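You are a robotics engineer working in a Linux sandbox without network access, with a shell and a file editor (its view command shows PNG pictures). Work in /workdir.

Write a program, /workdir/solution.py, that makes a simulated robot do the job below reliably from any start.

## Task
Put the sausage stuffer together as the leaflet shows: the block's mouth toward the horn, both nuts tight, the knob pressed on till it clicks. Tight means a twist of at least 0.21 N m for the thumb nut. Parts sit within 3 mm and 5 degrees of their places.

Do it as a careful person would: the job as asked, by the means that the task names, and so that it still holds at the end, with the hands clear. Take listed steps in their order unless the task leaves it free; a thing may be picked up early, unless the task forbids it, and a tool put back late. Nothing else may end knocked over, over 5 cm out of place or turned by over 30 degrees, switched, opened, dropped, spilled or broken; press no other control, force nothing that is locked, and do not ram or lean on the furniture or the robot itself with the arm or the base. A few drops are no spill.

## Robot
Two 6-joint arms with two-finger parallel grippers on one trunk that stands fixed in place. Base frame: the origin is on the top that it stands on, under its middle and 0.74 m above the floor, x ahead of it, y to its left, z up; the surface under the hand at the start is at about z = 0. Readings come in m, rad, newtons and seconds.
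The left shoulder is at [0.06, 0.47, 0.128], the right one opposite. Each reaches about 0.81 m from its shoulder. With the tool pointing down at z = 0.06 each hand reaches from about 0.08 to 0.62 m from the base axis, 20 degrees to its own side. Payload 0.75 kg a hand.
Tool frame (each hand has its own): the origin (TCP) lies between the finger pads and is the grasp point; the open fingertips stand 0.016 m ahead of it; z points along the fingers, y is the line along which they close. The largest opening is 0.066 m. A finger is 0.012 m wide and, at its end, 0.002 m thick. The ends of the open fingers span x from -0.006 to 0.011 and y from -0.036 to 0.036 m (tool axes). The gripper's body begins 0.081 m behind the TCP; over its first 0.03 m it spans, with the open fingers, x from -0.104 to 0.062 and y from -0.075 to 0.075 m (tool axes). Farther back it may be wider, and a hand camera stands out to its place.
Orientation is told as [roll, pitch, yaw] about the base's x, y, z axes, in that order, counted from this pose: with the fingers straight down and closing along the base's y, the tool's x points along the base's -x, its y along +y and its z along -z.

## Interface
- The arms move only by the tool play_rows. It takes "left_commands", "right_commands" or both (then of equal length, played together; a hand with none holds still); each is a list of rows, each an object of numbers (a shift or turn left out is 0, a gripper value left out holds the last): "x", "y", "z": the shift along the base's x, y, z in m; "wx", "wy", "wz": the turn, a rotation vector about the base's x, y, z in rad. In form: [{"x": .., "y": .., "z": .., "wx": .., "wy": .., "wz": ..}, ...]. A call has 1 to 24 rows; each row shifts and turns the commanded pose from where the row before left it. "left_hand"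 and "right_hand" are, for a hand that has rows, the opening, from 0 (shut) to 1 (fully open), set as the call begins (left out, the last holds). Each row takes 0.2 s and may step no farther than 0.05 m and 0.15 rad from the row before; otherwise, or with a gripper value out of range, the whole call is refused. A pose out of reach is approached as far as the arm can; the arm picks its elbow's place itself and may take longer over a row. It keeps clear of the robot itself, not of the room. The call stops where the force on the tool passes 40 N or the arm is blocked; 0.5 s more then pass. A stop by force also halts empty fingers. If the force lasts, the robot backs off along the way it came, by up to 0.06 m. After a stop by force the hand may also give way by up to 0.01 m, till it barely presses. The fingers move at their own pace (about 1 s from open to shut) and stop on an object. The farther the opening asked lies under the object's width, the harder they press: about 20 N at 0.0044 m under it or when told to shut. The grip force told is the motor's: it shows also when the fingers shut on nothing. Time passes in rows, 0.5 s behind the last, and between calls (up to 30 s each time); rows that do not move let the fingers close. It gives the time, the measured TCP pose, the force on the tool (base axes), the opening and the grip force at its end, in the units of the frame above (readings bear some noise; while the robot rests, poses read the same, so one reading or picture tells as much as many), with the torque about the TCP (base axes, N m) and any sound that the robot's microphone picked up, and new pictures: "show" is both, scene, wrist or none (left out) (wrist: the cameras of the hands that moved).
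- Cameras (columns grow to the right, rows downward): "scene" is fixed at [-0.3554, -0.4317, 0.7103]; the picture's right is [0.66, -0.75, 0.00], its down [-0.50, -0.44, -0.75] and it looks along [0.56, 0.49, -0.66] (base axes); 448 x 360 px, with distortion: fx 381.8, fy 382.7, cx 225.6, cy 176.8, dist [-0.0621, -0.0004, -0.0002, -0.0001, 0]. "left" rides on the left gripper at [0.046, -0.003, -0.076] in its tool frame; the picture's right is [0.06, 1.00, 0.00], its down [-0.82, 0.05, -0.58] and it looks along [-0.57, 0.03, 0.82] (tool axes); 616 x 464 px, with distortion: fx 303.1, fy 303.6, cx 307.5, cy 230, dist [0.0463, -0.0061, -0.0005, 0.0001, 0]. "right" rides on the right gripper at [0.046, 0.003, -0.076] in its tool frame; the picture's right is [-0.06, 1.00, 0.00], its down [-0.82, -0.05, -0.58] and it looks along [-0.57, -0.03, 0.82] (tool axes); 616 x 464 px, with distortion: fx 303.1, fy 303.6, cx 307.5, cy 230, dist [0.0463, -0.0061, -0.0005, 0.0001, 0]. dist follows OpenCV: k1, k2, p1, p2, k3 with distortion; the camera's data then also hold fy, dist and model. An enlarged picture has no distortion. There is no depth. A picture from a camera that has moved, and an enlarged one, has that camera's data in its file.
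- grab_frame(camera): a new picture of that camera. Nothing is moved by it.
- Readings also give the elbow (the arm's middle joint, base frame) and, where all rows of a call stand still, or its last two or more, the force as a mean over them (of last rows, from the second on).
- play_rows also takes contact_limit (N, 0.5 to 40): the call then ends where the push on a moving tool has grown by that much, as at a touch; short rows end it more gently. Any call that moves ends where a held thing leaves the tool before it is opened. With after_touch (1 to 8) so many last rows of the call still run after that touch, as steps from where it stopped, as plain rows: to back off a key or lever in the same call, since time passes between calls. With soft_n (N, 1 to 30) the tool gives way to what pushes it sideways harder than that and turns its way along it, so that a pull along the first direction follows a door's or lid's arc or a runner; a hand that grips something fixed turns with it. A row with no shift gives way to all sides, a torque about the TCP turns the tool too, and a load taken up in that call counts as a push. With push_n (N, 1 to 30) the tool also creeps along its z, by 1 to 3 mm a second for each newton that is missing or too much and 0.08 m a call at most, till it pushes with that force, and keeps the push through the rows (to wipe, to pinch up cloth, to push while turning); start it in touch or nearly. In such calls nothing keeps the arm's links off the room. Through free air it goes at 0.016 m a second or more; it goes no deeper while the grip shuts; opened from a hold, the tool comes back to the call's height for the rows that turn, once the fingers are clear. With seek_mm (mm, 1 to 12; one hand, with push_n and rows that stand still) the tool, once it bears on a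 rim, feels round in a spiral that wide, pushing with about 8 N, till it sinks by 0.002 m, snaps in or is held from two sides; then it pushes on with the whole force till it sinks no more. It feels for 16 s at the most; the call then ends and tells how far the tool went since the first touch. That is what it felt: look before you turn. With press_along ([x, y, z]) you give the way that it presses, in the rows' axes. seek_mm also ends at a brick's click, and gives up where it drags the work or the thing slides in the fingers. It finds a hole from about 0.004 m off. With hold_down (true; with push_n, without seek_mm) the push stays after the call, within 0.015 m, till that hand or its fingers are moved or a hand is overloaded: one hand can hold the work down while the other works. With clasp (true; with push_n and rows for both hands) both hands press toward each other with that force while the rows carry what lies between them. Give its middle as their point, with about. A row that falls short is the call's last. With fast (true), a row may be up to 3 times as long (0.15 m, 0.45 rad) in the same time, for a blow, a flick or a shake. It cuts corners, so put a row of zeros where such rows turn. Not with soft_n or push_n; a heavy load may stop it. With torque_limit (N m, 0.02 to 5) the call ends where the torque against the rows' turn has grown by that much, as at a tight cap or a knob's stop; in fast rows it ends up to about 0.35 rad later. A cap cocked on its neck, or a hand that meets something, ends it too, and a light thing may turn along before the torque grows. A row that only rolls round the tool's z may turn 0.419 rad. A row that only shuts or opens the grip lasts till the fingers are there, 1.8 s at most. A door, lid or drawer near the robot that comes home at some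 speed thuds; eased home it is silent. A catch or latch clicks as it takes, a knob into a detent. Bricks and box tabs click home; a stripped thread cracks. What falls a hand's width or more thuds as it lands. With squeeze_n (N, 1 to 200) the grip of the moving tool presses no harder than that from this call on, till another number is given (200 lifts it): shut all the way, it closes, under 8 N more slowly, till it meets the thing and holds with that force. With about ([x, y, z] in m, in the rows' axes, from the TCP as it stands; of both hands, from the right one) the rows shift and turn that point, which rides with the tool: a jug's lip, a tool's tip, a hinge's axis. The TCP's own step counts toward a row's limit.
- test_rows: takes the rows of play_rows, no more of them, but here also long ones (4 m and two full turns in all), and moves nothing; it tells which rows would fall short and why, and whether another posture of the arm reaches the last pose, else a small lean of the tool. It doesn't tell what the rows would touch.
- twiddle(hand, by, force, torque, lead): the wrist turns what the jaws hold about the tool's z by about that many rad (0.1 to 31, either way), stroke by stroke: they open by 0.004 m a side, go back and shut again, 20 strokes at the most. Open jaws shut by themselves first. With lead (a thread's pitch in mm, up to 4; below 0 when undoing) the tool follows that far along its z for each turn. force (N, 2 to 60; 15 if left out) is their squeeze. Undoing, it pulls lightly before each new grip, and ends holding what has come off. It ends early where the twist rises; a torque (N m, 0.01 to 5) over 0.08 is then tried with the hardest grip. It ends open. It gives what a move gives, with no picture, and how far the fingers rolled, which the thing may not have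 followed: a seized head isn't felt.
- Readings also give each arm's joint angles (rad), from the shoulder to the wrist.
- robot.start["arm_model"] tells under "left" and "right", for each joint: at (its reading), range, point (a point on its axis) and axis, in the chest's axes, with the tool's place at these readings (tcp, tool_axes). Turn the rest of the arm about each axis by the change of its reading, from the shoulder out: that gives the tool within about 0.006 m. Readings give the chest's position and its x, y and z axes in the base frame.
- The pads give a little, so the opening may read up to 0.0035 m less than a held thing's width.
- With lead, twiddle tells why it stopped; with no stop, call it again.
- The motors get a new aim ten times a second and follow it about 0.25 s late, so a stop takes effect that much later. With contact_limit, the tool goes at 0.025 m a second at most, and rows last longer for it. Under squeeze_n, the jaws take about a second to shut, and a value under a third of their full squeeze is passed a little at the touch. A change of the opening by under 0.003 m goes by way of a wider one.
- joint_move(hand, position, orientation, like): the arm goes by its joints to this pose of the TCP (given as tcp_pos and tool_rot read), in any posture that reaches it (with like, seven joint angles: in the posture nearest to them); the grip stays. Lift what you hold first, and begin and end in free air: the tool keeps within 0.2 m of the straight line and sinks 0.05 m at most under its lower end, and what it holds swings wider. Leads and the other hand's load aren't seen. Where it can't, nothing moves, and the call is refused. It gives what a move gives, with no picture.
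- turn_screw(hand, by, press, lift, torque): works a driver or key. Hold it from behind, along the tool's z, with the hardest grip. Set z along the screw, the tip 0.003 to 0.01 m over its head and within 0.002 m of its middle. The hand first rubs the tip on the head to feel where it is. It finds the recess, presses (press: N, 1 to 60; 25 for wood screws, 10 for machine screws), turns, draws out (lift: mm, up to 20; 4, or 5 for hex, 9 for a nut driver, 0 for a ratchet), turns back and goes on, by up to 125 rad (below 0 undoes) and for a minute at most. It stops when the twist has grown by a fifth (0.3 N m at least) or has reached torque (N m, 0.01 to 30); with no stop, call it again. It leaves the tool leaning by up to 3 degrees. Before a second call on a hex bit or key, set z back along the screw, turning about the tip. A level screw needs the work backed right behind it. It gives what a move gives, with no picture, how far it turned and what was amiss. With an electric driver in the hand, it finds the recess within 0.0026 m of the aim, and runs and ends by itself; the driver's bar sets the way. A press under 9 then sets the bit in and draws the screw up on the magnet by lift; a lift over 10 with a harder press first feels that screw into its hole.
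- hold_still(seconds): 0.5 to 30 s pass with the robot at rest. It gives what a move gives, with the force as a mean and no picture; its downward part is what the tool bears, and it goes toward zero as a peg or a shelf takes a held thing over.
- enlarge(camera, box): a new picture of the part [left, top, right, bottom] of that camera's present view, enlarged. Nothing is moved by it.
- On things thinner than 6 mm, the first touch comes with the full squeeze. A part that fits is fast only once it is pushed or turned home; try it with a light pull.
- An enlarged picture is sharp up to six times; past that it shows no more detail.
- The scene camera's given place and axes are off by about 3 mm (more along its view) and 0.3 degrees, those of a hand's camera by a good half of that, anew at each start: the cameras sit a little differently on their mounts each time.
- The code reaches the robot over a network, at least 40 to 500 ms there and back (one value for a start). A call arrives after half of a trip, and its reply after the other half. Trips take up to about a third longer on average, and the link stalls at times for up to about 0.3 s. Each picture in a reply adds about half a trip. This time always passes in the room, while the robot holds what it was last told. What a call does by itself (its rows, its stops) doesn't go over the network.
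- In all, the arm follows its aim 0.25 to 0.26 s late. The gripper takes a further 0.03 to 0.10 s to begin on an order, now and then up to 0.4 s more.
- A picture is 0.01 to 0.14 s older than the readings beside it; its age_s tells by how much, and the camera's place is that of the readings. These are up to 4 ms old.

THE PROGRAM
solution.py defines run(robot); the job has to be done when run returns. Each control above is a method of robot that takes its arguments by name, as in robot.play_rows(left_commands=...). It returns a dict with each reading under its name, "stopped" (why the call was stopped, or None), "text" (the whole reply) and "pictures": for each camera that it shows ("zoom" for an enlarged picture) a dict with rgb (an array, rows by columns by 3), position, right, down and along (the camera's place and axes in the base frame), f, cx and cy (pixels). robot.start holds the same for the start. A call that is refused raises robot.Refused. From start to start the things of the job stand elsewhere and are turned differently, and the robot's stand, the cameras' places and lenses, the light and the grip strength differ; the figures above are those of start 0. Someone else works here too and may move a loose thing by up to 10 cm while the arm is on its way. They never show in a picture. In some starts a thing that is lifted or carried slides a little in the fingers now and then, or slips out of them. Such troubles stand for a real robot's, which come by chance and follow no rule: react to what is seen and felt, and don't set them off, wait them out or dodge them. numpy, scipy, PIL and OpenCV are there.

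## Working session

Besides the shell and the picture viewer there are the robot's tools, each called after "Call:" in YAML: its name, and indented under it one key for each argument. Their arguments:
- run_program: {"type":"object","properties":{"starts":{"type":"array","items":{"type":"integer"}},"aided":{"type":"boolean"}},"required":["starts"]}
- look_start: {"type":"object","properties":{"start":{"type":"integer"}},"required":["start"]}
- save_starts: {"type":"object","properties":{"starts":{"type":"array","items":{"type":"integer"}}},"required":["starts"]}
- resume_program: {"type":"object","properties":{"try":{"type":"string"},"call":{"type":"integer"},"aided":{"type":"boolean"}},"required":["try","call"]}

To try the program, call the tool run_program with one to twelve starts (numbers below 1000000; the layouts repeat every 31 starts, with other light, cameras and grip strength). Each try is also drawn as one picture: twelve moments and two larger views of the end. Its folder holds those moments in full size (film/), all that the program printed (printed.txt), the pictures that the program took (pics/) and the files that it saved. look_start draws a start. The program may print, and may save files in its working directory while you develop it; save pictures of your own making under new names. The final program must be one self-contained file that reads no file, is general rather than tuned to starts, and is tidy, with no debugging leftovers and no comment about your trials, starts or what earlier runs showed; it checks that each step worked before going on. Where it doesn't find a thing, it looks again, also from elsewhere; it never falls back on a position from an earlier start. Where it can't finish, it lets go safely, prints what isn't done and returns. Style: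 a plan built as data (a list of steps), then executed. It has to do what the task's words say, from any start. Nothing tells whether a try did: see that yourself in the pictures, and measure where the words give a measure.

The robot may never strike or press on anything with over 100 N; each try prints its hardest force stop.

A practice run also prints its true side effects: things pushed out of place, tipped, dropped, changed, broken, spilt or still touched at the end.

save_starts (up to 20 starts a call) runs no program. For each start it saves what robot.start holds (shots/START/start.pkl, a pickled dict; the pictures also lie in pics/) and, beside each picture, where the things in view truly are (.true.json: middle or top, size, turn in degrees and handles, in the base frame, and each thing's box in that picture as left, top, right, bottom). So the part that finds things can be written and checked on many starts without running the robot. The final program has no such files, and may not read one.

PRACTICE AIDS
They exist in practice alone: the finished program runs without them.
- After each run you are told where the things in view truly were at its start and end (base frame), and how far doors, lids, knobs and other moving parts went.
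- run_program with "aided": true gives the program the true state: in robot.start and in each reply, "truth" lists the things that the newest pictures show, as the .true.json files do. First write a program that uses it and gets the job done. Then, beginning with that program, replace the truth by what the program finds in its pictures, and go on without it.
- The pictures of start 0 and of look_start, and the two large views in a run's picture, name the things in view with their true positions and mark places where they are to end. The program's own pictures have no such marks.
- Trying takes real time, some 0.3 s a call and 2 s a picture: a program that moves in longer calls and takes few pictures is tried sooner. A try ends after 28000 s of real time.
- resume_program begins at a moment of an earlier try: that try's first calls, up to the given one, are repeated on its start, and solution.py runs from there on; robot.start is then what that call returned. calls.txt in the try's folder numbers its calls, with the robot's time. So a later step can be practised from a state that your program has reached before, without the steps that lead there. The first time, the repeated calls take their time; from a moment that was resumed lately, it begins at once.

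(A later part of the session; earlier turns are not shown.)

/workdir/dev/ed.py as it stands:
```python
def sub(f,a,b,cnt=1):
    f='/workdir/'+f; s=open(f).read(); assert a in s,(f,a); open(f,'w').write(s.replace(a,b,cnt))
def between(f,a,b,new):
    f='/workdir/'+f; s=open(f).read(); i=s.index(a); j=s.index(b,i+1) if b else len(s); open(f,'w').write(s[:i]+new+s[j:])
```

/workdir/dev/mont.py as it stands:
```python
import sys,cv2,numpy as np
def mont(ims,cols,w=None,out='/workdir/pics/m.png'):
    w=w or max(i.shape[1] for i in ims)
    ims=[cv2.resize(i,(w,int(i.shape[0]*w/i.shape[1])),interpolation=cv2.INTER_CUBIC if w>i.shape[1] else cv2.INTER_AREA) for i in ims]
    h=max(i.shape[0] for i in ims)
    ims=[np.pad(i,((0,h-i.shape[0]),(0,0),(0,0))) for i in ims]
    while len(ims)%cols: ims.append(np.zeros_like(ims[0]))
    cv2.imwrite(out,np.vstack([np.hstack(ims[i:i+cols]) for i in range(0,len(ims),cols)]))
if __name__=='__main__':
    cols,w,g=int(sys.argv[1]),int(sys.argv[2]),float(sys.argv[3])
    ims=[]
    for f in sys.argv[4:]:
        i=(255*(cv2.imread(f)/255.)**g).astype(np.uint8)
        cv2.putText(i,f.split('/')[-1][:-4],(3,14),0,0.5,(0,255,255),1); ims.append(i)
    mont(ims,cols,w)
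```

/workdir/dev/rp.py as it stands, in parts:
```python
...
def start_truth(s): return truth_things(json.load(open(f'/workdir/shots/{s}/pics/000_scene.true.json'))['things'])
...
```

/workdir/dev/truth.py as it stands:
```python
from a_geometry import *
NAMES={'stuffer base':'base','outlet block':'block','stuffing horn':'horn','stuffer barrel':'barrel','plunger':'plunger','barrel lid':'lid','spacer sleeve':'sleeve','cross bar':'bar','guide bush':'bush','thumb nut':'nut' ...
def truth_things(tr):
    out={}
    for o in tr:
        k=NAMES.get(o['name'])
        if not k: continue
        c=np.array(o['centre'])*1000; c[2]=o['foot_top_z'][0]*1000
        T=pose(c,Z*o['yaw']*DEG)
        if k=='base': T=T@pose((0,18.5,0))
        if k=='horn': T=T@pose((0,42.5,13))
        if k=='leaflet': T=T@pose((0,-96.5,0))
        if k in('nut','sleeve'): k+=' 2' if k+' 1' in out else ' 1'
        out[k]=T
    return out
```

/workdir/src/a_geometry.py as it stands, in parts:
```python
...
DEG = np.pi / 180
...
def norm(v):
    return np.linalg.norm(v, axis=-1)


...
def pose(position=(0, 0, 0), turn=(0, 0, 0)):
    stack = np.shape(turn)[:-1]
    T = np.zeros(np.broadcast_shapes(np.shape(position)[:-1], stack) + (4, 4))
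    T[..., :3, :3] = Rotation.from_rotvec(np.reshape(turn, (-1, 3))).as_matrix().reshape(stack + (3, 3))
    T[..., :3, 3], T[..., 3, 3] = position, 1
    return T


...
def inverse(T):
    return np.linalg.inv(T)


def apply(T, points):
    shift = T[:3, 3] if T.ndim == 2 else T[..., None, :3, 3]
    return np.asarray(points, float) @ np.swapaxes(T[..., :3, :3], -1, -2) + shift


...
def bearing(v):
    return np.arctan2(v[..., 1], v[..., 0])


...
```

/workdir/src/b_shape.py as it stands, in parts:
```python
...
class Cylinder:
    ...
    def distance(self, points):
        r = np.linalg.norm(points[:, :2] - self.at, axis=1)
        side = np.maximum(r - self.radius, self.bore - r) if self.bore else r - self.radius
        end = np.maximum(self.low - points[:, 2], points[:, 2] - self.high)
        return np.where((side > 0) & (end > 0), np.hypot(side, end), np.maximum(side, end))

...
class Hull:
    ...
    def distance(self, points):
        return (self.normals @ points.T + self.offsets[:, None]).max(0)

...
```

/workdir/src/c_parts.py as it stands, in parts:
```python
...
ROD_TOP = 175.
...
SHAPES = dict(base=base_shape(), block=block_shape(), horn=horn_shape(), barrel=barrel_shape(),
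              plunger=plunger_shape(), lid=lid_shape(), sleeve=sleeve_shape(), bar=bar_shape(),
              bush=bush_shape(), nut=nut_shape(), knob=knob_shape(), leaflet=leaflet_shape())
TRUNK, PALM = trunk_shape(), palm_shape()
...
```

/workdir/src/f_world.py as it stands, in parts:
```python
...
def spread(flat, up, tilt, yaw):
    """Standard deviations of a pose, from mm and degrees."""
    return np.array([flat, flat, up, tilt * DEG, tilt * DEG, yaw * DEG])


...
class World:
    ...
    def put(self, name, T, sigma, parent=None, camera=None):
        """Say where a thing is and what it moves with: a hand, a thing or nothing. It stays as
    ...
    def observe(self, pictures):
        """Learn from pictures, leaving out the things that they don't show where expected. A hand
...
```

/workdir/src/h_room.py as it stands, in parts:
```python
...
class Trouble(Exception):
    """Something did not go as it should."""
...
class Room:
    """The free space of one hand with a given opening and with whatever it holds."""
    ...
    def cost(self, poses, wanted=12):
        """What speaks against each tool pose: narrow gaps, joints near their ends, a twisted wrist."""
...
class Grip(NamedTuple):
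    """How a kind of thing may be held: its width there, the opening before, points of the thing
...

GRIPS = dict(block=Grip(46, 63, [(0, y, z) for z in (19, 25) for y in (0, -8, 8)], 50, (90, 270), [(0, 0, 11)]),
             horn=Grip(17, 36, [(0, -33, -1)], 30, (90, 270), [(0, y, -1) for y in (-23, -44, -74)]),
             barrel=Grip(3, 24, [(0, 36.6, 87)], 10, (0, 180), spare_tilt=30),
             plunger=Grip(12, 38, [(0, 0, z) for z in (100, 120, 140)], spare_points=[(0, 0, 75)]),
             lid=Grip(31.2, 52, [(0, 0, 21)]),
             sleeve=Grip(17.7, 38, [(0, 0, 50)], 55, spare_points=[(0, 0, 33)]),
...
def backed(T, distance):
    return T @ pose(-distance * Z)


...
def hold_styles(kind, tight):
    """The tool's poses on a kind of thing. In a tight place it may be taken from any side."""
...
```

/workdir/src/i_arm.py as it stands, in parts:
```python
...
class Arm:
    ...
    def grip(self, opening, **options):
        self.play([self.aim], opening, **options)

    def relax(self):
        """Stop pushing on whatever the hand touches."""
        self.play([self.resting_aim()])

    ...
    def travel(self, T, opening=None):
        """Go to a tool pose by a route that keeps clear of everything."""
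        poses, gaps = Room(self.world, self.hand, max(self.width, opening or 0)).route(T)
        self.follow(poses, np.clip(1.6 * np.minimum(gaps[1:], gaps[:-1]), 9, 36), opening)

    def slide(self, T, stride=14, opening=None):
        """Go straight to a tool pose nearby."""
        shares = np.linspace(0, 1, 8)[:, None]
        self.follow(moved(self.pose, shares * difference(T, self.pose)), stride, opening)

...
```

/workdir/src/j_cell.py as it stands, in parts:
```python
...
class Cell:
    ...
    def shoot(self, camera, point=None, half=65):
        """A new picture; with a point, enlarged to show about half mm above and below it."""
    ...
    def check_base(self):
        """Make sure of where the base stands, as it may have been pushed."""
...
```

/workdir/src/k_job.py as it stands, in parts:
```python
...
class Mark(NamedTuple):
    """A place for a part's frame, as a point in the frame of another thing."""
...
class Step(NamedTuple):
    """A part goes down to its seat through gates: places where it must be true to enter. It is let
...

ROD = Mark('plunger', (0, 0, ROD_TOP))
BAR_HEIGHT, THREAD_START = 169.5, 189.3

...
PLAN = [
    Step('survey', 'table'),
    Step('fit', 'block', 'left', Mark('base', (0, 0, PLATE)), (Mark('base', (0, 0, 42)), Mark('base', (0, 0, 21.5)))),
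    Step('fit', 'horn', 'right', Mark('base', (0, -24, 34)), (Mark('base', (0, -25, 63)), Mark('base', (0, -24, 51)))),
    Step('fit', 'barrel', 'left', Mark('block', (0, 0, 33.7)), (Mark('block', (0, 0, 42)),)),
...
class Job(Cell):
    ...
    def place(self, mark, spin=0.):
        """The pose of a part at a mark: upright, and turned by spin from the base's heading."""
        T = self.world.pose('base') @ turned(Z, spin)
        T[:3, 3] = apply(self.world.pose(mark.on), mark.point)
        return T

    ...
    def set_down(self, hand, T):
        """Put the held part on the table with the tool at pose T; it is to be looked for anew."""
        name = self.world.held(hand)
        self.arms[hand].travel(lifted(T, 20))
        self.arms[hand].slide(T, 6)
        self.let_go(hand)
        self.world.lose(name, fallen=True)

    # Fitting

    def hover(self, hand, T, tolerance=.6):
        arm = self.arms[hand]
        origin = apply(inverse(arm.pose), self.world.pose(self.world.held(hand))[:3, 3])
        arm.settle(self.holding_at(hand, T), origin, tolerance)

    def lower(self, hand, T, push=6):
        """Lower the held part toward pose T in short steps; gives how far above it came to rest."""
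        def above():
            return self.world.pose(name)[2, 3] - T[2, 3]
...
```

```bash
cd /workdir && rm -f pics/m.png; R=runs/034_start498; python3 dev/mont.py 2 760 .7 $R/ov0128l.jpg $R/ov0146l.jpg $R/ov0146r.jpg $R/ov0146s.jpg; for r in runs/0{1,2}*_start{2,33}; do echo $r; grep -B3 "placed horn" $r/printed.txt | tail -1; done; cd dev; python3 - <<'E'
from rp import *
for s in range(20):
    T=start_truth(s)['base']; tip=apply(T,[0,-24-85,34]); print(s,T[:2,3],round(bearing(T[:3,0])/DEG),'tip',tip,'r %.1f'%norm(tip[:2]))
E
```

```text
runs/012_start2
runs/018_start2
  placed horn [-0.5 -22.2 34.3]
runs/01*_start33
runs/025_start2
  placed horn [-0.5 -22.4 34.2]
runs/026_start33
  placed horn [-0.5 -22.6 34.2]
0 [213.0 30.5] -104 tip [107.2 56.9 34.0] r 121.4
1 [202.4 22.3] -70 tip [100.0 -15.0 34.0] r 101.1
2 [157.4 -0.4] -85 tip [48.8 -9.9 34.0] r 49.8
3 [217.1 30.2] -102 tip [110.5 52.8 34.0] r 122.5
4 [189.5 1.6] -88 tip [80.6 -2.2 34.0] r 80.6
5 [183.5 32.4] -92 tip [74.6 36.2 34.0] r 82.9
6 [214.3 45.9] -81 tip [106.6 28.8 34.0] r 110.4
7 [170.5 43.0] -93 tip [61.6 48.7 34.0] r 78.6
8 [180.4 14.7] -97 tip [72.2 28.0 34.0] r 77.4
9 [191.2 18.1] -112 tip [90.1 58.9 34.0] r 107.6
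10 [208.6 9.7] -72 tip [104.9 -24.0 34.0] r 107.6
11 [221.4 9.3] -83 tip [113.2 -4.0 34.0] r 113.2
12 [177.4 33.3] -70 tip [75.0 -4.0 34.0] r 75.1
13 [213.3 -2.9] -99 tip [105.6 14.2 34.0] r 106.6
14 [204.3 11.4] -98 tip [96.4 26.6 34.0] r 100.0
15 [194.0 7.1] -126 tip [105.8 71.2 34.0] r 127.5
16 [198.4 44.4] -95 tip [89.8 53.9 34.0] r 104.8
17 [202.5 30.7] -91 tip [93.5 32.6 34.0] r 99.0
18 [210.6 21.7] -72 tip [106.9 -12.0 34.0] r 107.6
19 [224.7 32.6] -107 tip [120.5 64.5 34.0] r 136.6grep: runs/01*_start33/printed.txt: No such file or directory
```

View /workdir/pics/m.png

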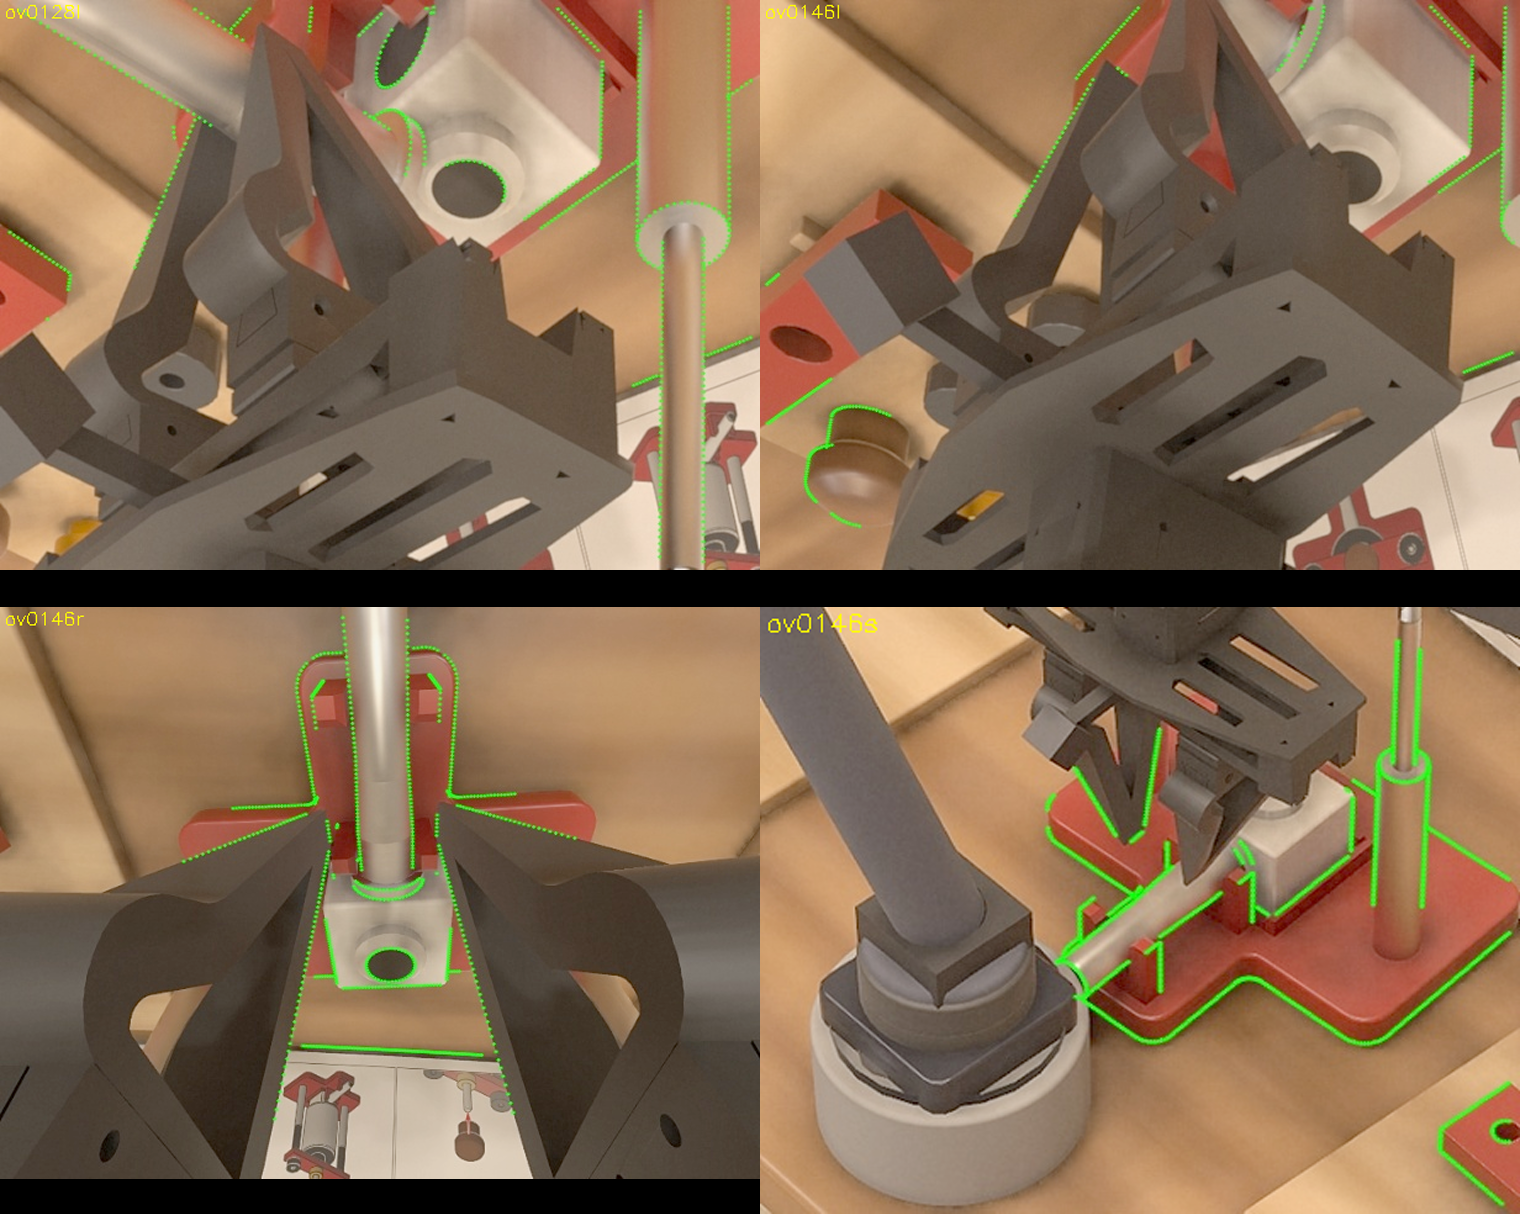

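```bash
cd /workdir && cp solution.py /tmp/harness_solution.py && cat > solution.py <<'E'
def run(robot):
    r = robot.grab_frame(camera='scene')
    for t in r.get('truth', []):
        if any(k in str(t) for k in ('horn', 'stuffer base', 'block')):
            print(t)
E
grep "CHECKPOINT 2 " runs/026_start33/printed.txt runs/025_start2/printed.txt
```

```text
runs/026_start33/printed.txt:CHECKPOINT 2 call 110 t 187.5 cpu 74
runs/025_start2/printed.txt:CHECKPOINT 2 call 193 t 430.0 cpu 176
```

Call:
resume_program:
  try: "034_start498"
  call: 149
  aided: true

```text
start 498: the program ran to its end; ended at 282 s after 1 calls; force stops 0; side effects: stuffer horn is still touched; picture: runs/035_start498/film.png
truly, at the start (base frame, m): stuffer base middle [0.139, -0.002, 0.1], turned -85.0 degrees; outlet block middle [0.075, 0.215, 0.031], turned 0.0 degrees; stuffing horn middle [0.06, -0.219, 0.027], turned -2.0 degrees; stuffer barrel middle [0.202, 0.325, 0.06], turned -90.0 degrees; plunger middle [0.202, 0.215, 0.098], turned -90.0 degrees; barrel lid middle [0.08, 0.325, 0.023], turned -90.0 degrees; spacer sleeve middle [0.24, -0.158, 0.04], turned -92.0 degrees; spacer sleeve middle [0.237, -0.223, 0.04], turned -92.0 degrees; cross bar middle [0.115, -0.228, 0.024], turned -92.0 degrees; guide bush middle [0.234, -0.293, 0.021], turned -92.0 degrees; thumb nut middle [0.18, -0.156, 0.019], turned 88.0 degrees; thumb nut middle [0.177, -0.22, 0.019], turned 88.0 degrees; palm knob middle [0.171, -0.29, 0.031], turned 88.0 degrees; red napkin middle [0.351, 0.56, 0.013], its own corners [[0.419, 0.544, 0.001], [0.426, 0.624, 0.011], [0.249, 0.539, 0.001], [0.358, 0.46, 0.002]], 35% lying open; fittings board middle [0.151, -0.229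, 0.014], turned -92.0 degrees; sausage stuffer leaflet middle [0.408, 0.006, 0.133], turned -94.0 degrees
truly, at the end (base frame, m): stuffer base middle [0.139, -0.002, 0.1], turned -85.0 degrees; outlet block middle [0.158, 0.0, 0.037], turned -85.0 degrees; stuffing horn middle [0.093, -0.005, 0.035], turned 95.0 degrees; stuffer barrel middle [0.202, 0.325, 0.06], turned -90.0 degrees; plunger middle [0.202, 0.215, 0.098], turned -90.0 degrees; barrel lid middle [0.08, 0.325, 0.023], turned -90.0 degrees; spacer sleeve middle [0.24, -0.158, 0.04], turned -92.0 degrees; spacer sleeve middle [0.237, -0.223, 0.04], turned -92.0 degrees; cross bar middle [0.115, -0.228, 0.024], turned -92.0 degrees; guide bush middle [0.234, -0.293, 0.021], turned -92.0 degrees; thumb nut middle [0.18, -0.156, 0.019], turned 88.0 degrees; thumb nut middle [0.177, -0.221, 0.019], turned 88.0 degrees; palm knob middle [0.171, -0.29, 0.031], turned 88.0 degrees; fittings board middle [0.151, -0.229, 0.014], turned -92.0 degrees; sausage stuffer leaflet middle [0.408, 0.006, 0.133], turned -94.0 degrees; barrel board middle [0.14, 0.27, 0.005], turned -90.0 degrees
{'name': 'stuffer base', 'centre': [0.139, -0.002, 0.1], 'size': [0.168, 0.145, 0.199], 'yaw': -85.0, 'tilt': 0, 'foot_top_z': [0.0, 0.199]}
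{'name': 'outlet block', 'centre': [0.158, 0.0, 0.037], 'size': [0.046, 0.046, 0.042], 'yaw': -85.0, 'tilt': 0, 'foot_top_z': [0.016, 0.058]}
{'name': 'stuffing horn', 'centre': [0.093, -0.005, 0.035], 'size': [0.026, 0.085, 0.026], 'yaw': 95.0, 'tilt': 108, 'foot_top_z': [0.018, 0.052]}
```

Call:
resume_program:
  try: "026_start33"
  call: 113
  aided: true

```text
start 33: the program ran to its end; ended at 197 s after 1 calls; force stops 0; side effects: stuffer horn is still touched; picture: runs/036_start33/film.png
truly, at the start (base frame, m): stuffer base middle [0.139, -0.002, 0.1], turned -85.0 degrees; outlet block middle [0.075, 0.215, 0.031], turned 0.0 degrees; stuffing horn middle [0.06, -0.219, 0.027], turned -2.0 degrees; stuffer barrel middle [0.202, 0.325, 0.06], turned -90.0 degrees; plunger middle [0.202, 0.215, 0.098], turned -90.0 degrees; barrel lid middle [0.08, 0.325, 0.023], turned -90.0 degrees; spacer sleeve middle [0.24, -0.158, 0.04], turned -92.0 degrees; spacer sleeve middle [0.237, -0.223, 0.04], turned -92.0 degrees; cross bar middle [0.115, -0.228, 0.024], turned -92.0 degrees; guide bush middle [0.234, -0.293, 0.021], turned -92.0 degrees; thumb nut middle [0.18, -0.156, 0.019], turned 88.0 degrees; thumb nut middle [0.177, -0.221, 0.019], turned 88.0 degrees; palm knob middle [0.171, -0.29, 0.031], turned 88.0 degrees; red napkin middle [0.351, 0.559, 0.013], its own corners [[0.419, 0.543, 0.001], [0.426, 0.624, 0.011], [0.25, 0.539, 0.001], [0.358, 0.46, 0.002]], 35% lying open; blue dish cloth middle [0.331, -0.522, 0.019], its own corners [[0.221, -0.568, 0.006], [0.315, -0.485, 0.001], [0.454, -0.451, 0.001], [0.329, -0.577, 0.001]], 34% lying open; fittings board middle [0.151, -0.229, 0.014], turned -92.0 degrees
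truly, at the end (base frame, m): stuffer base middle [0.139, -0.002, 0.1], turned -85.0 degrees; outlet block middle [0.158, 0.0, 0.037], turned -85.0 degrees; stuffing horn middle [0.093, -0.006, 0.035], turned -85.0 degrees; stuffer barrel middle [0.202, 0.325, 0.06], turned -90.0 degrees; plunger middle [0.202, 0.215, 0.098], turned -90.0 degrees; barrel lid middle [0.08, 0.325, 0.023], turned -90.0 degrees; spacer sleeve middle [0.239, -0.158, 0.04], turned -92.0 degrees; spacer sleeve middle [0.237, -0.223, 0.04], turned -92.0 degrees; cross bar middle [0.115, -0.228, 0.024], turned -92.0 degrees; guide bush middle [0.234, -0.293, 0.021], turned -92.0 degrees; thumb nut middle [0.18, -0.156, 0.019], turned 88.0 degrees; thumb nut middle [0.177, -0.221, 0.019], turned 88.0 degrees; palm knob middle [0.171, -0.29, 0.031], turned 88.0 degrees; fittings board middle [0.151, -0.23, 0.014], turned -92.0 degrees; sausage stuffer leaflet middle [0.408, 0.006, 0.133], turned -94.0 degrees; barrel board middle [0.14, 0.27, 0.005], turned -90.0 degrees
{'name': 'stuffer base', 'centre': [0.139, -0.002, 0.1], 'size': [0.168, 0.145, 0.199], 'yaw': -85.0, 'tilt': 0, 'foot_top_z': [0.0, 0.199]}
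{'name': 'outlet block', 'centre': [0.158, 0.0, 0.037], 'size': [0.046, 0.046, 0.042], 'yaw': -85.0, 'tilt': 0, 'foot_top_z': [0.016, 0.058]}
{'name': 'stuffing horn', 'centre': [0.093, -0.006, 0.035], 'size': [0.026, 0.085, 0.026], 'yaw': -85.0, 'tilt': 1, 'foot_top_z': [0.021, 0.048]}
```

```bash
cd /workdir && sed -n '/^def base_shape/,/^def horn/p' src/c_parts.py; cat dev/mk.py; ls dev
```

```text
def base_shape():
    shape = Shape(2 * np.pi)
    fillet = 3.5
    corners = [(73, 43, 12, 0, 1), (-73, 43, 12, 1, 2), (-73, -28, 12, 2, 3), (-32, -46, -6, 1, 0),
               (-16, -82, 10, 2, 3), (16, -82, 10, 3, 4), (32, -46, -6, 2, 1), (73, -28, 12, 3, 4)]
    for z, up in ((PLATE - fillet, 1), (fillet + .6, -1)):
        for (x, y, radius, begin, end), following in zip(corners, corners[1:] + corners[:1]):
            arc = np.array([begin, end]) * np.pi / 2
            shape.ring((x, y), abs(radius - fillet), z, (0, up), (np.sign(radius), 0), RED, arc,
                       rounding=fillet)
            out = np.sign(radius) * np.array([np.cos(arc[1]), np.sin(arc[1]), 0])
            shape.line([x, y, z] + (radius - fillet) * out,
                       [*following[:2], z] + (following[2] - fillet) * out, up * Z, out, RED,
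                       rounding=fillet)
    shape.bodies += [box((-81, 81), (-36, 51), (0, 15)), box((-23, 23), (-89, 0), (0, 15))]
    for side in (-1, 1):
        at = (side * POST, 0)
        shape.flanks(at, (9, 35), (9, 109), ANY)
        shape.ring(at, 9, 109, (0, 1), (1, 0), ANY, crease=True)
        shape.bodies.append(Cylinder(at, 9, PLATE, 109))
        shape.pin(4, 109, POST_TOP, 1.3, at)
        for front, back, half in ((-37, -29, 18), (-86, -78, 16.5)):
            x = side * half
            shape.line((x, front, PLATE), (x, front, 43), -Y, side * X, ANY)
            shape.line((x, back, PLATE), (x, back, 43), Y, side * X, ANY)
            shape.line((x, front, 43), (x, back, 43), Z, side * X, ANY, crease=True)
            shape.bodies.append(box((x, x - 7 * side), (front, back), (PLATE, 43)))
    return shape


def block_shape():
    shape = Shape(2 * np.pi)
    shape.brick((-23, 23), (-23, 23), (0, 33.7), WHITE, rounding=2)
    shape.bodies = [box((-22.2, 22.2), (-22.2, 22.2), (1, 33)), Cylinder(AXIS, 12, 33, 41)]
    shape.hole(8.9, 41.8)
    mouth = Shape()
    mouth.ring(AXIS, 9.4, 0, (0, 1), (-.01, 1), LIGHT, crease=True)
    shape.include(mouth, pose((0, -23, 18), X * np.pi / 2))
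    return shape


def horn_shape():
"""mk.py LAST [run cp] [extra.py]"""
import sys,glob,base64,zlib,pickle
sys.path.insert(0,'/workdir/dev')
from build import build
a=sys.argv[1:]; ex=[x for x in a if x.endswith('.py')]; a=[x for x in a if x not in ex]
blob=None; homes=[]
if len(a)>1:
    raw=open(glob.glob(f'/workdir/runs/{a[1]}*')[0]+'/cp%02d.pkl'%int(a[2]),'rb').read(); blob=base64.b85encode(zlib.compress(raw)); print('resume at call',pickle.loads(raw)[1])
if blob:
    from rp import homes_of; homes=[h.tolist() for h in homes_of(a[1])]
open('/tmp/cfg.py','w').write(f'HOMES=list(np.array({homes}))\nLAST={a[0]}\nRESUME={blob!r}\n')
build(sorted(glob.glob('/workdir/src/*.py'))+['/tmp/cfg.py','/workdir/dev/harness.py']+ex)
ba.pkl
ba.py
ba2.py
build.py
dry.py
e1.py
e2.py
e3.py
e4.py
e5.py
ed.py
err.py
err2.py
explib.py
fing.py
fing2.py
fing3.py
gs.py
harness.py
idf.py
ids.py
lb.py
lg.sh
m0.py
mk.py
mont.py
mouth.py
parts_fit.py
reg_006_start6.pkl
reg_006_start9.pkl
rp.py
servo.py
servo2.py
servo3.py
servo4.py
servo5.py
sum.sh
sv.py
sv2.py
t1.py
t163.py
t2.py
t3.py
truth.py
tw.py
viz.py
why.py
x_drop.py
x_knob.py
x_nut.py
x_probe.py
x_servo.py
```

```bash
cd /workdir && cat src/i_arm.py; cat dev/harness.py
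```

```text
from h_room import *
# ---------------------------------------------------------------------------------------------
# Moving an arm whose joints are soft and stick
# ---------------------------------------------------------------------------------------------

FULLY_OPEN = 66.


class Arm:
    """Friction holds a joint until its aim leads it by some slack, which grows with its load; the
    load also lets it sag. What this leaves unexplained is learnt from each move as a bias."""
    SLACK = np.array([2.5, 3.65, 6.1, 2, 2.6, 1.6]) / 1000
    DRAG = np.array([0, 1.4, .15, 0, 1.4, 0]) / 1000
    SAG = np.array([0, 2.67, 2.5, 11.9, 7, 0]) / 1000

    def __init__(self, robot, world, hand):
        self.robot, self.world, self.hand, self.chain = robot, world, hand, world.chains[hand]
        self.reply, self.heard, self.bias = robot.start, '', np.zeros(6)
        self.aim, self.aim_known = self.resting_aim(), False

    @property
    def q(self):
        return self.world.q[self.hand]

    @property
    def pose(self):
        return self.world.pose(self.hand)

    @property
    def width(self):
        return self.world.width[self.hand]

    def call(self, control, aim, **arguments):
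        """Use a control that ends at an aim; tells whether it got there without being stopped."""
        self.reply = getattr(self.robot, control)(**arguments)
        self.world.note(self.reply)
        arrived = not self.reply['stopped'] and 'out of reach' not in self.reply['text']
        self.aim = aim if arrived else self.resting_aim()
        self.aim_known &= arrived
        self.heard += str(self.reply.get('heard', ''))
        name = self.world.held(self.hand)
        if name and self.width < self.world.things[name].least_width:
            self.world.lose(name, fallen=True)
            raise Trouble(f'the {name} has slipped out of the fingers')
        return arrived

    def reset_aim(self):
        """Rows only shift the robot's aim. A small move by the joints sets it to a known pose."""
        T = lifted(self.chain.forward(self.aim), 4)
        with contextlib.suppress(self.robot.Refused):
            if self.call('joint_move', self.chain.solve(T), hand=self.hand, position=(T[:3, 3] / 1000).tolist(),
                         orientation=Rotation.from_matrix((T @ DOWN)[:3, :3]).as_euler('xyz').tolist()):
                self.bias, self.aim_known = np.zeros(6), True

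    def rows(self, aims):
        poses = self.chain.forward(np.vstack([self.aim, *aims]))
        steps = [difference(b, a) / [1000, 1000, 1000, 1, 1, 1] for a, b in zip(poses, poses[1:])]
        return {self.hand + '_commands': [dict(zip(('x', 'y', 'z', 'wx', 'wy', 'wz'), step.tolist()))
                                          for step in steps]}

    def play(self, aims, opening=None, **options):
        """Send joint aims as rows; tells whether all were played."""
        if len(aims) > 24:
            return self.play(aims[:24], opening, **options) and self.play(aims[24:], opening, **options)
        if opening is not None:
            options[self.hand + '_hand'] = min(1., opening / FULLY_OPEN)
        return self.call('play_rows', aims[-1], **self.rows(aims), **options)

    def can_reach(self, T):
        """Whether the robot would go straight to a tool pose; it keeps clear of its own body."""
        return 'short' not in self.robot.test_rows(**self.rows([self.world.angles_for(self.hand, T)]))['text']

    def lead(self, q, way):
        """By how much the aim leads joints that come to q turning this way (-1 to 1)."""
        load = self.world.load(self.hand, q)
        return way * (self.SLACK + self.DRAG * np.abs(load)) - self.SAG * load + self.bias

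    def resting_aim(self):
        return self.q + self.lead(self.q, 0)

    def expected(self, aims):
        """Where the joints come to rest after these aims if nothing is in the way."""
        q = self.q
        for aim in aims:
            q = np.clip(q, aim - self.lead(aim, 1), aim - self.lead(aim, -1))
        return q

    def learn(self, expected):
        self.bias = .9 * (self.bias + .55 * (expected - self.q))

    def grip(self, opening, **options):
        self.play([self.aim], opening, **options)

    def relax(self):
        """Stop pushing on whatever the hand touches."""
        self.play([self.resting_aim()])

    def follow(self, poses, strides, opening=None):
        """Go along closely spaced poses, by at most the stride there, in mm, for each row."""
        q = self.world.angles_for(self.hand, poses)
        steps = np.array([difference(b, a) for a, b in zip(poses, poses[1:])])
        rows = np.r_[0, np.cumsum(np.max([norm(steps[:, :3]) / strides, norm(steps[:, 3:]) / .135,
                                          np.abs(np.diff(q, axis=0)).max(1) / .17], axis=0) + 1e-6)]
        marks = np.linspace(0, max(rows[-1] - .35, .7 * rows[-1]), int(rows[-1] + .65) + 1)
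        goals = np.transpose([np.interp(np.r_[marks, rows[-1]], rows, joint) for joint in q.T])
        aims, way = [], np.zeros(6)
        for goal, step in zip(goals[1:], np.diff(goals, axis=0)):
            way = np.clip(way + step / .002, -1, 1)
            self.bias = self.bias * np.exp(-.02 - .6 * norm(step))
            aims.append(goal + self.lead(goal, way))
        aims = self.within_reach(aims + aims[-1:])
        expected = self.expected(aims)
        if not self.play(aims, opening):
            raise Trouble(f'the {self.hand} hand was stopped on its way')
        self.learn(expected)

    def within_reach(self, aims):
        """The aims, with more put between wherever a step is too long for one row."""
        out = []
        for start, end in zip([self.aim] + aims, aims):
            step = difference(*self.chain.forward(np.array([end, start])))
            out += list(np.linspace(start, end, int(max(norm(step[:3]) / 48, norm(step[3:]) / .148)) + 2)[1:])
        return out

    def travel(self, T, opening=None):
        """Go to a tool pose by a route that keeps clear of everything."""
        poses, gaps = Room(self.world, self.hand, max(self.width, opening or 0)).route(T)
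        self.follow(poses, np.clip(1.6 * np.minimum(gaps[1:], gaps[:-1]), 9, 36), opening)

    def slide(self, T, stride=14, opening=None):
        """Go straight to a tool pose nearby."""
        shares = np.linspace(0, 1, 8)[:, None]
        self.follow(moved(self.pose, shares * difference(T, self.pose)), stride, opening)

    def nudge(self, T, rows=1, free=True):
        """One small step. Unless the way is known to be free, a step that falls far short is put
        down to a touch and teaches nothing."""
        goal, step = self.world.angles_for(self.hand, T), difference(T, self.pose)[:3]
        aim = goal + self.lead(goal, np.clip((goal - self.q) / .0015, -1, 1))
        expected = self.expected([aim])
        played = self.play(self.within_reach(list(np.linspace(self.aim, aim, rows + 1)[1:])))
        if played and (free or difference(T, self.pose)[:3] @ step < .3 * step @ step):
            self.learn(expected)

    def settle(self, T, point=PAD, tolerance=.6, tries=5):
        """Nudge until a point, given in tool axes, is where it would be at the tool pose T, unless
        something holds it far off."""
        for attempt in range(tries):
            error, turn = apply(T, point) - apply(self.pose, point), norm(difference(T, self.pose)[3:])
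            there = norm(error * [1, 1, .35]) < tolerance * (1 + .15 * attempt) and turn < .012
            if there or attempt and norm(error) > 8:
                break
            self.nudge(T)

    def roll(self, end, stride=.4, **options):
        """Turn the last joint alone to an angle about the tool's z; tells whether it got there."""
        aim = np.r_[self.aim[:5], self.chain.side * end]
        return self.play(np.linspace(self.aim, aim, int(norm(aim - self.aim) / stride) + 2)[1:], **options)

    def twist(self, wanted):
        """Roll on by small steps till the torque is as wanted or the fingers begin to walk off what
        they hold. Gives the highest mean of two readings in a row."""
        start, torques = self.pose, [0, 0]
        while len(torques) < 24 and np.mean(torques[-2:]) < wanted and norm(difference(self.pose, start)[:3]) < 2:
            self.play([self.aim + np.r_[np.zeros(5), .05 * self.chain.side]] * 5)
            torques.append(-self.chain.forward(self.q)[:3, 2] @ self.reply[self.hand + '_torque'])
        return np.convolve(torques, [.5, .5]).max()
import pickle, base64, zlib, time, traceback, copy
np.set_printoptions(linewidth=200, suppress=True, formatter={'float': lambda v: '%.1f' % v})
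D6 = np.array([1, 1, 1, 1 / DEG, 1 / DEG, 1 / DEG])
LOG = []; QUIET = [False, 0]
class Spy:
    def __init__(s, robot): s.r, s.start, s.Refused, s.n, s.t, s.truth = robot, robot.start, robot.Refused, 0, 0, None
    def __getattr__(s, name):
        def f(**k):
            s.n += 1; r = getattr(s.r, name)(**k); LOG.append((s.n, name, k, {a: b for a, b in r.items() if a not in ('pictures', 'truth')})); s.t = r.get('time', s.t); s.truth = r.get('truth') or s.truth
            if 'time' in r:
                odd = [l for l in r['text'].split('\n') if not l.startswith(('time', 'left_', 'right_', 'chest', 'stops so', 'left joints allow', 'right joints allow'))]
                if odd or r['stopped']: print('      !', s.n, name, odd, r['stopped'] if str(r['stopped']) not in str(odd) else '')
            return r
        return f
def overlay(w, pic, gamma=.75):
    im = (255 * (pic.rgb[:, :, ::-1] / 255) ** gamma).astype(np.uint8).copy(); h = pic.camera
    seen = w.outline(pic, w.bodies() + w.fingers('left') + w.fingers('right'), w.screens(h) + w.bodies())
    for u in seen.pixel: cv2.circle(im, tuple(np.round(u * 16).astype(int)), 12, (0, 255, 0), -1, cv2.LINE_AA, 4)
    return im
def wrap_method(cls, name, after=None, before=None):
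    if not hasattr(cls, name): return
    old = getattr(cls, name)
    def new(self, *a, **k):
        m = before(self, *a, **k) if before else None
        r = old(self, *a, **k)
        if after: after(self, r, m, *a, **k)
        return r
    setattr(cls, name, new)
def pack(p):
    d = {k: v for k, v in vars(p).items() if k not in ('rgb', 'fields', 'slope', 'fits')}; d['png'] = cv2.imencode('.png', p.rgb.astype(np.uint8))[1]; return d
def instrument(spy):
    def pre(w, pics, *a, **k):
        if not QUIET[0]: pickle.dump((w, [pack(p) for p in pics], a, k, spy.truth), open('look%04d%s.pkl' % (spy.n, 's' if a else ''), 'wb'))
        return {n: w.pose(n) for n in list(w.things) + list(HANDS)}
    def post(w, r, m, pics, *a, **k):
        names = [n for n in w.things if any(n in p.fits for p in pics)]
        main = [n for n in names if w.things[n].parent or n == 'base' or any(p.fits.get(n, Fit(1)).share < .5 and p.fits[n].size > 15 for p in pics) or norm(difference(w.pose(n), m[n])[:3]) > .6]
        print('    look', spy.n, ''.join(p.camera[0] for p in pics), ' '.join('%s %s%s' % (n, ','.join('%d/%d' % (100 * p.fits[n].share, p.fits[n].size) if n in p.fits else '-' for p in pics), difference(w.pose(n), m[n]) * D6 if norm(difference(w.pose(n), m[n]) * D6) > .7 else '') for n in main))
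        for p in pics: cv2.imwrite('ov%04d%s.jpg' % (spy.n, p.camera[0]), overlay(w, p))
    wrap_method(World, 'observe', post, pre)
    wrap_method(World, 'seek', lambda w, r, m, pics, name, *a: QUIET[0] or print('    seek', name, round(r, 2), difference(w.pose(name), m[name]) * D6), pre)
    wrap_method(Cell, 'identify', lambda c, r, m, h, name, T, fallen: (r and not fallen) or print('    identify', r, name, (c.world.pose(name) if r else T)[:3, 2:].T.ravel()))
    def weigh_pre(c, p, name, T, sigma):
        if QUIET[1] != spy.n: pre(c.world, [p], name, T, sigma, 'weigh')
        QUIET[:] = True, spy.n
    wrap_method(Cell, 'weigh', lambda *a: QUIET.__setitem__(0, False), weigh_pre)
    wrap_method(Room, 'route', lambda s, r, m, *a: print('    route', s.hand, len(r[0]), 'gap', r[1].min().round(1), 'to', r[0][-1][:3, 3], 'cpu %.1f' % (time.process_time() - m)), lambda *a: time.process_time())
    wrap_method(Arm, 'nudge', lambda s, r, m, T, rows=1, free=True: print('      nudge' if free else '      push ', spy.n, 'z %.1f' % s.pose[2, 3], 'err', difference(s.pose, T)[:3], 'F', np.array(s.reply[s.hand + '_contact_force']), 'w %.1f' % s.width))
    wrap_method(Arm, 'follow', lambda s, r, m, P, *a: print('      follow', spy.n, 'err', difference(s.pose, P[-1]) * D6, 'w %.1f' % s.width))
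    wrap_method(Arm, 'grip', lambda s, r, m, o, **k: print('      grip', spy.n, o, s.width, s.reply[s.hand + '_grip_force']))
    wrap_method(Arm, 'twist', lambda s, r, m, *a: print('    twist', round(r, 2), 'q6 %.2f' % s.q[5], 'w', s.width))
    wrap_method(Job, 'nut_gap', lambda s, r, m, step: print('      gap %.1f' % r, 'in tool', (inverse(s.world.pose(step.hand)) @ s.world.pose(step.name))[:3, 3]))
    wrap_method(Job, 'lower', lambda s, r, m, *a, **k: print('    lowered, left %.1f' % r))
    wrap_method(Job, 'choose', lambda s, r, m, step: print('    grasp tilt' if r[0].spot is None else '  RELOCATE', '%.0f' % (np.arctan2(r[0].tool[2, 0], -r[0].tool[2, 2]) / DEG), apply(r[0].tool, PAD), 'open', r[0].opening, 'goal', r[0].goal, '' if r[0].spot is None else r[0].spot[:3, 2:].T.ravel(), step.hand, 'tries', len(s.tried), 'cpu %.0f' % (time.process_time() - m)), lambda *a: time.process_time())
def checkpoint(job, spy, i):
    state = {k: v for k, v in vars(job).items() if k not in ('robot', 'arms', 'lenses', 'plan')}
    lenses = {c: {k: v for k, v in vars(p).items() if k not in ('rgb', 'fields', 'slope')} for c, p in job.lenses.items()}
    world = dict(vars(state.pop('world')))
    world['things'] = {n: {k: v for k, v in vars(t).items() if k != 'shape'} for n, t in world['things'].items()}
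    world['chains'] = {h: vars(c) for h, c in world['chains'].items()}
    state['grasp'] = None; state['grasps'] = []
    pickle.dump((i, spy.n, state, world, lenses, {h: {k: v for k, v in vars(a).items() if isinstance(v, (np.ndarray, float, int))} for h, a in job.arms.items()}), open('cp%02d.pkl' % i, 'wb'))
    print('CHECKPOINT', i, 'call', spy.n, 't', spy.t, 'cpu %.0f' % time.process_time())
def blank(cls, d):
    o = cls.__new__(cls); o.__dict__.update(d); return o
def thaw(world):
    w = blank(World, world); w.chains = {h: blank(Chain, c) for h, c in w.chains.items()}
    w.things = {n: blank(Thing, dict(t, shape=SHAPES[t['kind']])) for n, t in w.things.items()}; return w
def freeze(w):
    d = dict(vars(w)); d['things'] = {n: {k: v for k, v in vars(t).items() if k != 'shape'} for n, t in w.things.items()}
    d['chains'] = {h: vars(c) for h, c in w.chains.items()}; return d
World.__reduce__ = lambda w: (dict, (freeze(w),))
def restore(spy, blob):
    i, n, state, world, lenses, aims = pickle.loads(zlib.decompress(base64.b85decode(blob)))
    job = blank(Job, state); job.robot = spy; job.world = thaw(world); spy.n = n
    job.grasp = None; job.plan = PLAN; job.homes = getattr(job, 'homes', None) or HOMES
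    job.lenses = {c: blank(Picture, d) for c, d in lenses.items()}
    job.arms = {h: Arm(spy, job.world, h) for h in HANDS}
    for h in HANDS: vars(job.arms[h]).update(dict(dict(aim_known=True), **aims[h]))
    return job, i
def run(robot):
    spy = Spy(robot); instrument(spy); job = None
    try:
        if RESUME: job, first = restore(spy, RESUME)
        else: job, first = Job(spy, PLAN), -1
        if 'prepare' in globals(): prepare(job)
        for i, step in list(enumerate(PLAN, -1))[first + 1:LAST + 1]:
            if i >= 0: checkpoint(job, spy, i)
            print('STEP', i, step.action, step.name)
            if not job.perform(step): raise Trouble('gave up')
            if step.name in job.world.things: print('  placed', step.name, (inverse(job.world.pose('base')) @ job.world.pose(step.name))[:3, 3])
        if LAST < 15: checkpoint(job, spy, LAST)
        if 'extra' in globals(): extra(job)
    except Exception as e:
        print('FAILED', spy.n, repr(e)); isinstance(e, Trouble) or print(traceback.format_exc()[-900:])
    pickle.dump(LOG, open('log.pkl', 'wb'))
    print('END t', spy.t, 'cpu %.0f' % time.process_time()); print(' ' * 2500)
```

```bash
cd /workdir/dev && python3 - <<'E'
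from ed import *
sub('src/h_room.py','''GRIPS = dict(block=Grip(''','''GRIPS = dict(base=Grip(36, 52, [(0, -33, 36)], 0, (90, 270)),
             block=Grip(''')
sub('src/k_job.py','''ROD = Mark('plunger', (0, 0, ROD_TOP))
''','''ROD, SADDLE = Mark('plunger', (0, 0, ROD_TOP)), Mark('base', (0, -24, 34))
''')
sub('src/k_job.py','''    Step('survey', 'table'),
''','''    Step('survey', 'table'),
    Step('shift', 'base', 'right'),
''')
sub('src/k_job.py',''''right', Mark('base', (0, -24, 34)), (Mark''',''''right', SADDLE, (Mark''')
sub('src/k_job.py','''    # Fitting

''','''    def shift(self, step):
        """If the horn would touch the robot's foot, slide the base away from it by the saddle."""
        world, arm, opening = self.world, self.arms[step.hand], GRIPS['base'].opening
        for _ in range(3):
            gap = TRUNK.distance(apply(self.place(SADDLE), SHAPES['horn'].skin)).min()
            if gap > 8:
                return
            T, tools = world.pose('base'), hold_styles('base', tight=False)
            tool = T @ tools[Room(world, step.hand, opening).cost(T @ tools).argmin()]
            arm.travel(backed(tool, 40), opening)
            self.check_base()
            world.observe([self.shoot(step.hand)])
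            arm.slide(world.pose('base') @ inverse(T) @ tool)
            arm.grip(0)
            start = arm.pose
            arm.slide(pose((20 - gap) * T[:3, 1]) @ start, 3)
            arm.relax()
            way = (arm.pose - start)[:3, 3] * [1, 1, 0]
            world.put('base', pose(way) @ world.pose('base'), spread(2, .1, .05, 1))
            arm.grip(opening)
            arm.slide(backed(arm.pose, 40))
            self.check_base()
            world.observe([self.shoot(step.hand)])
        raise Trouble('the base stands too near the robot')

    # Fitting

''')
E
cd ..; python3 dev/mk.py 3
```

```text
2486 lines
```

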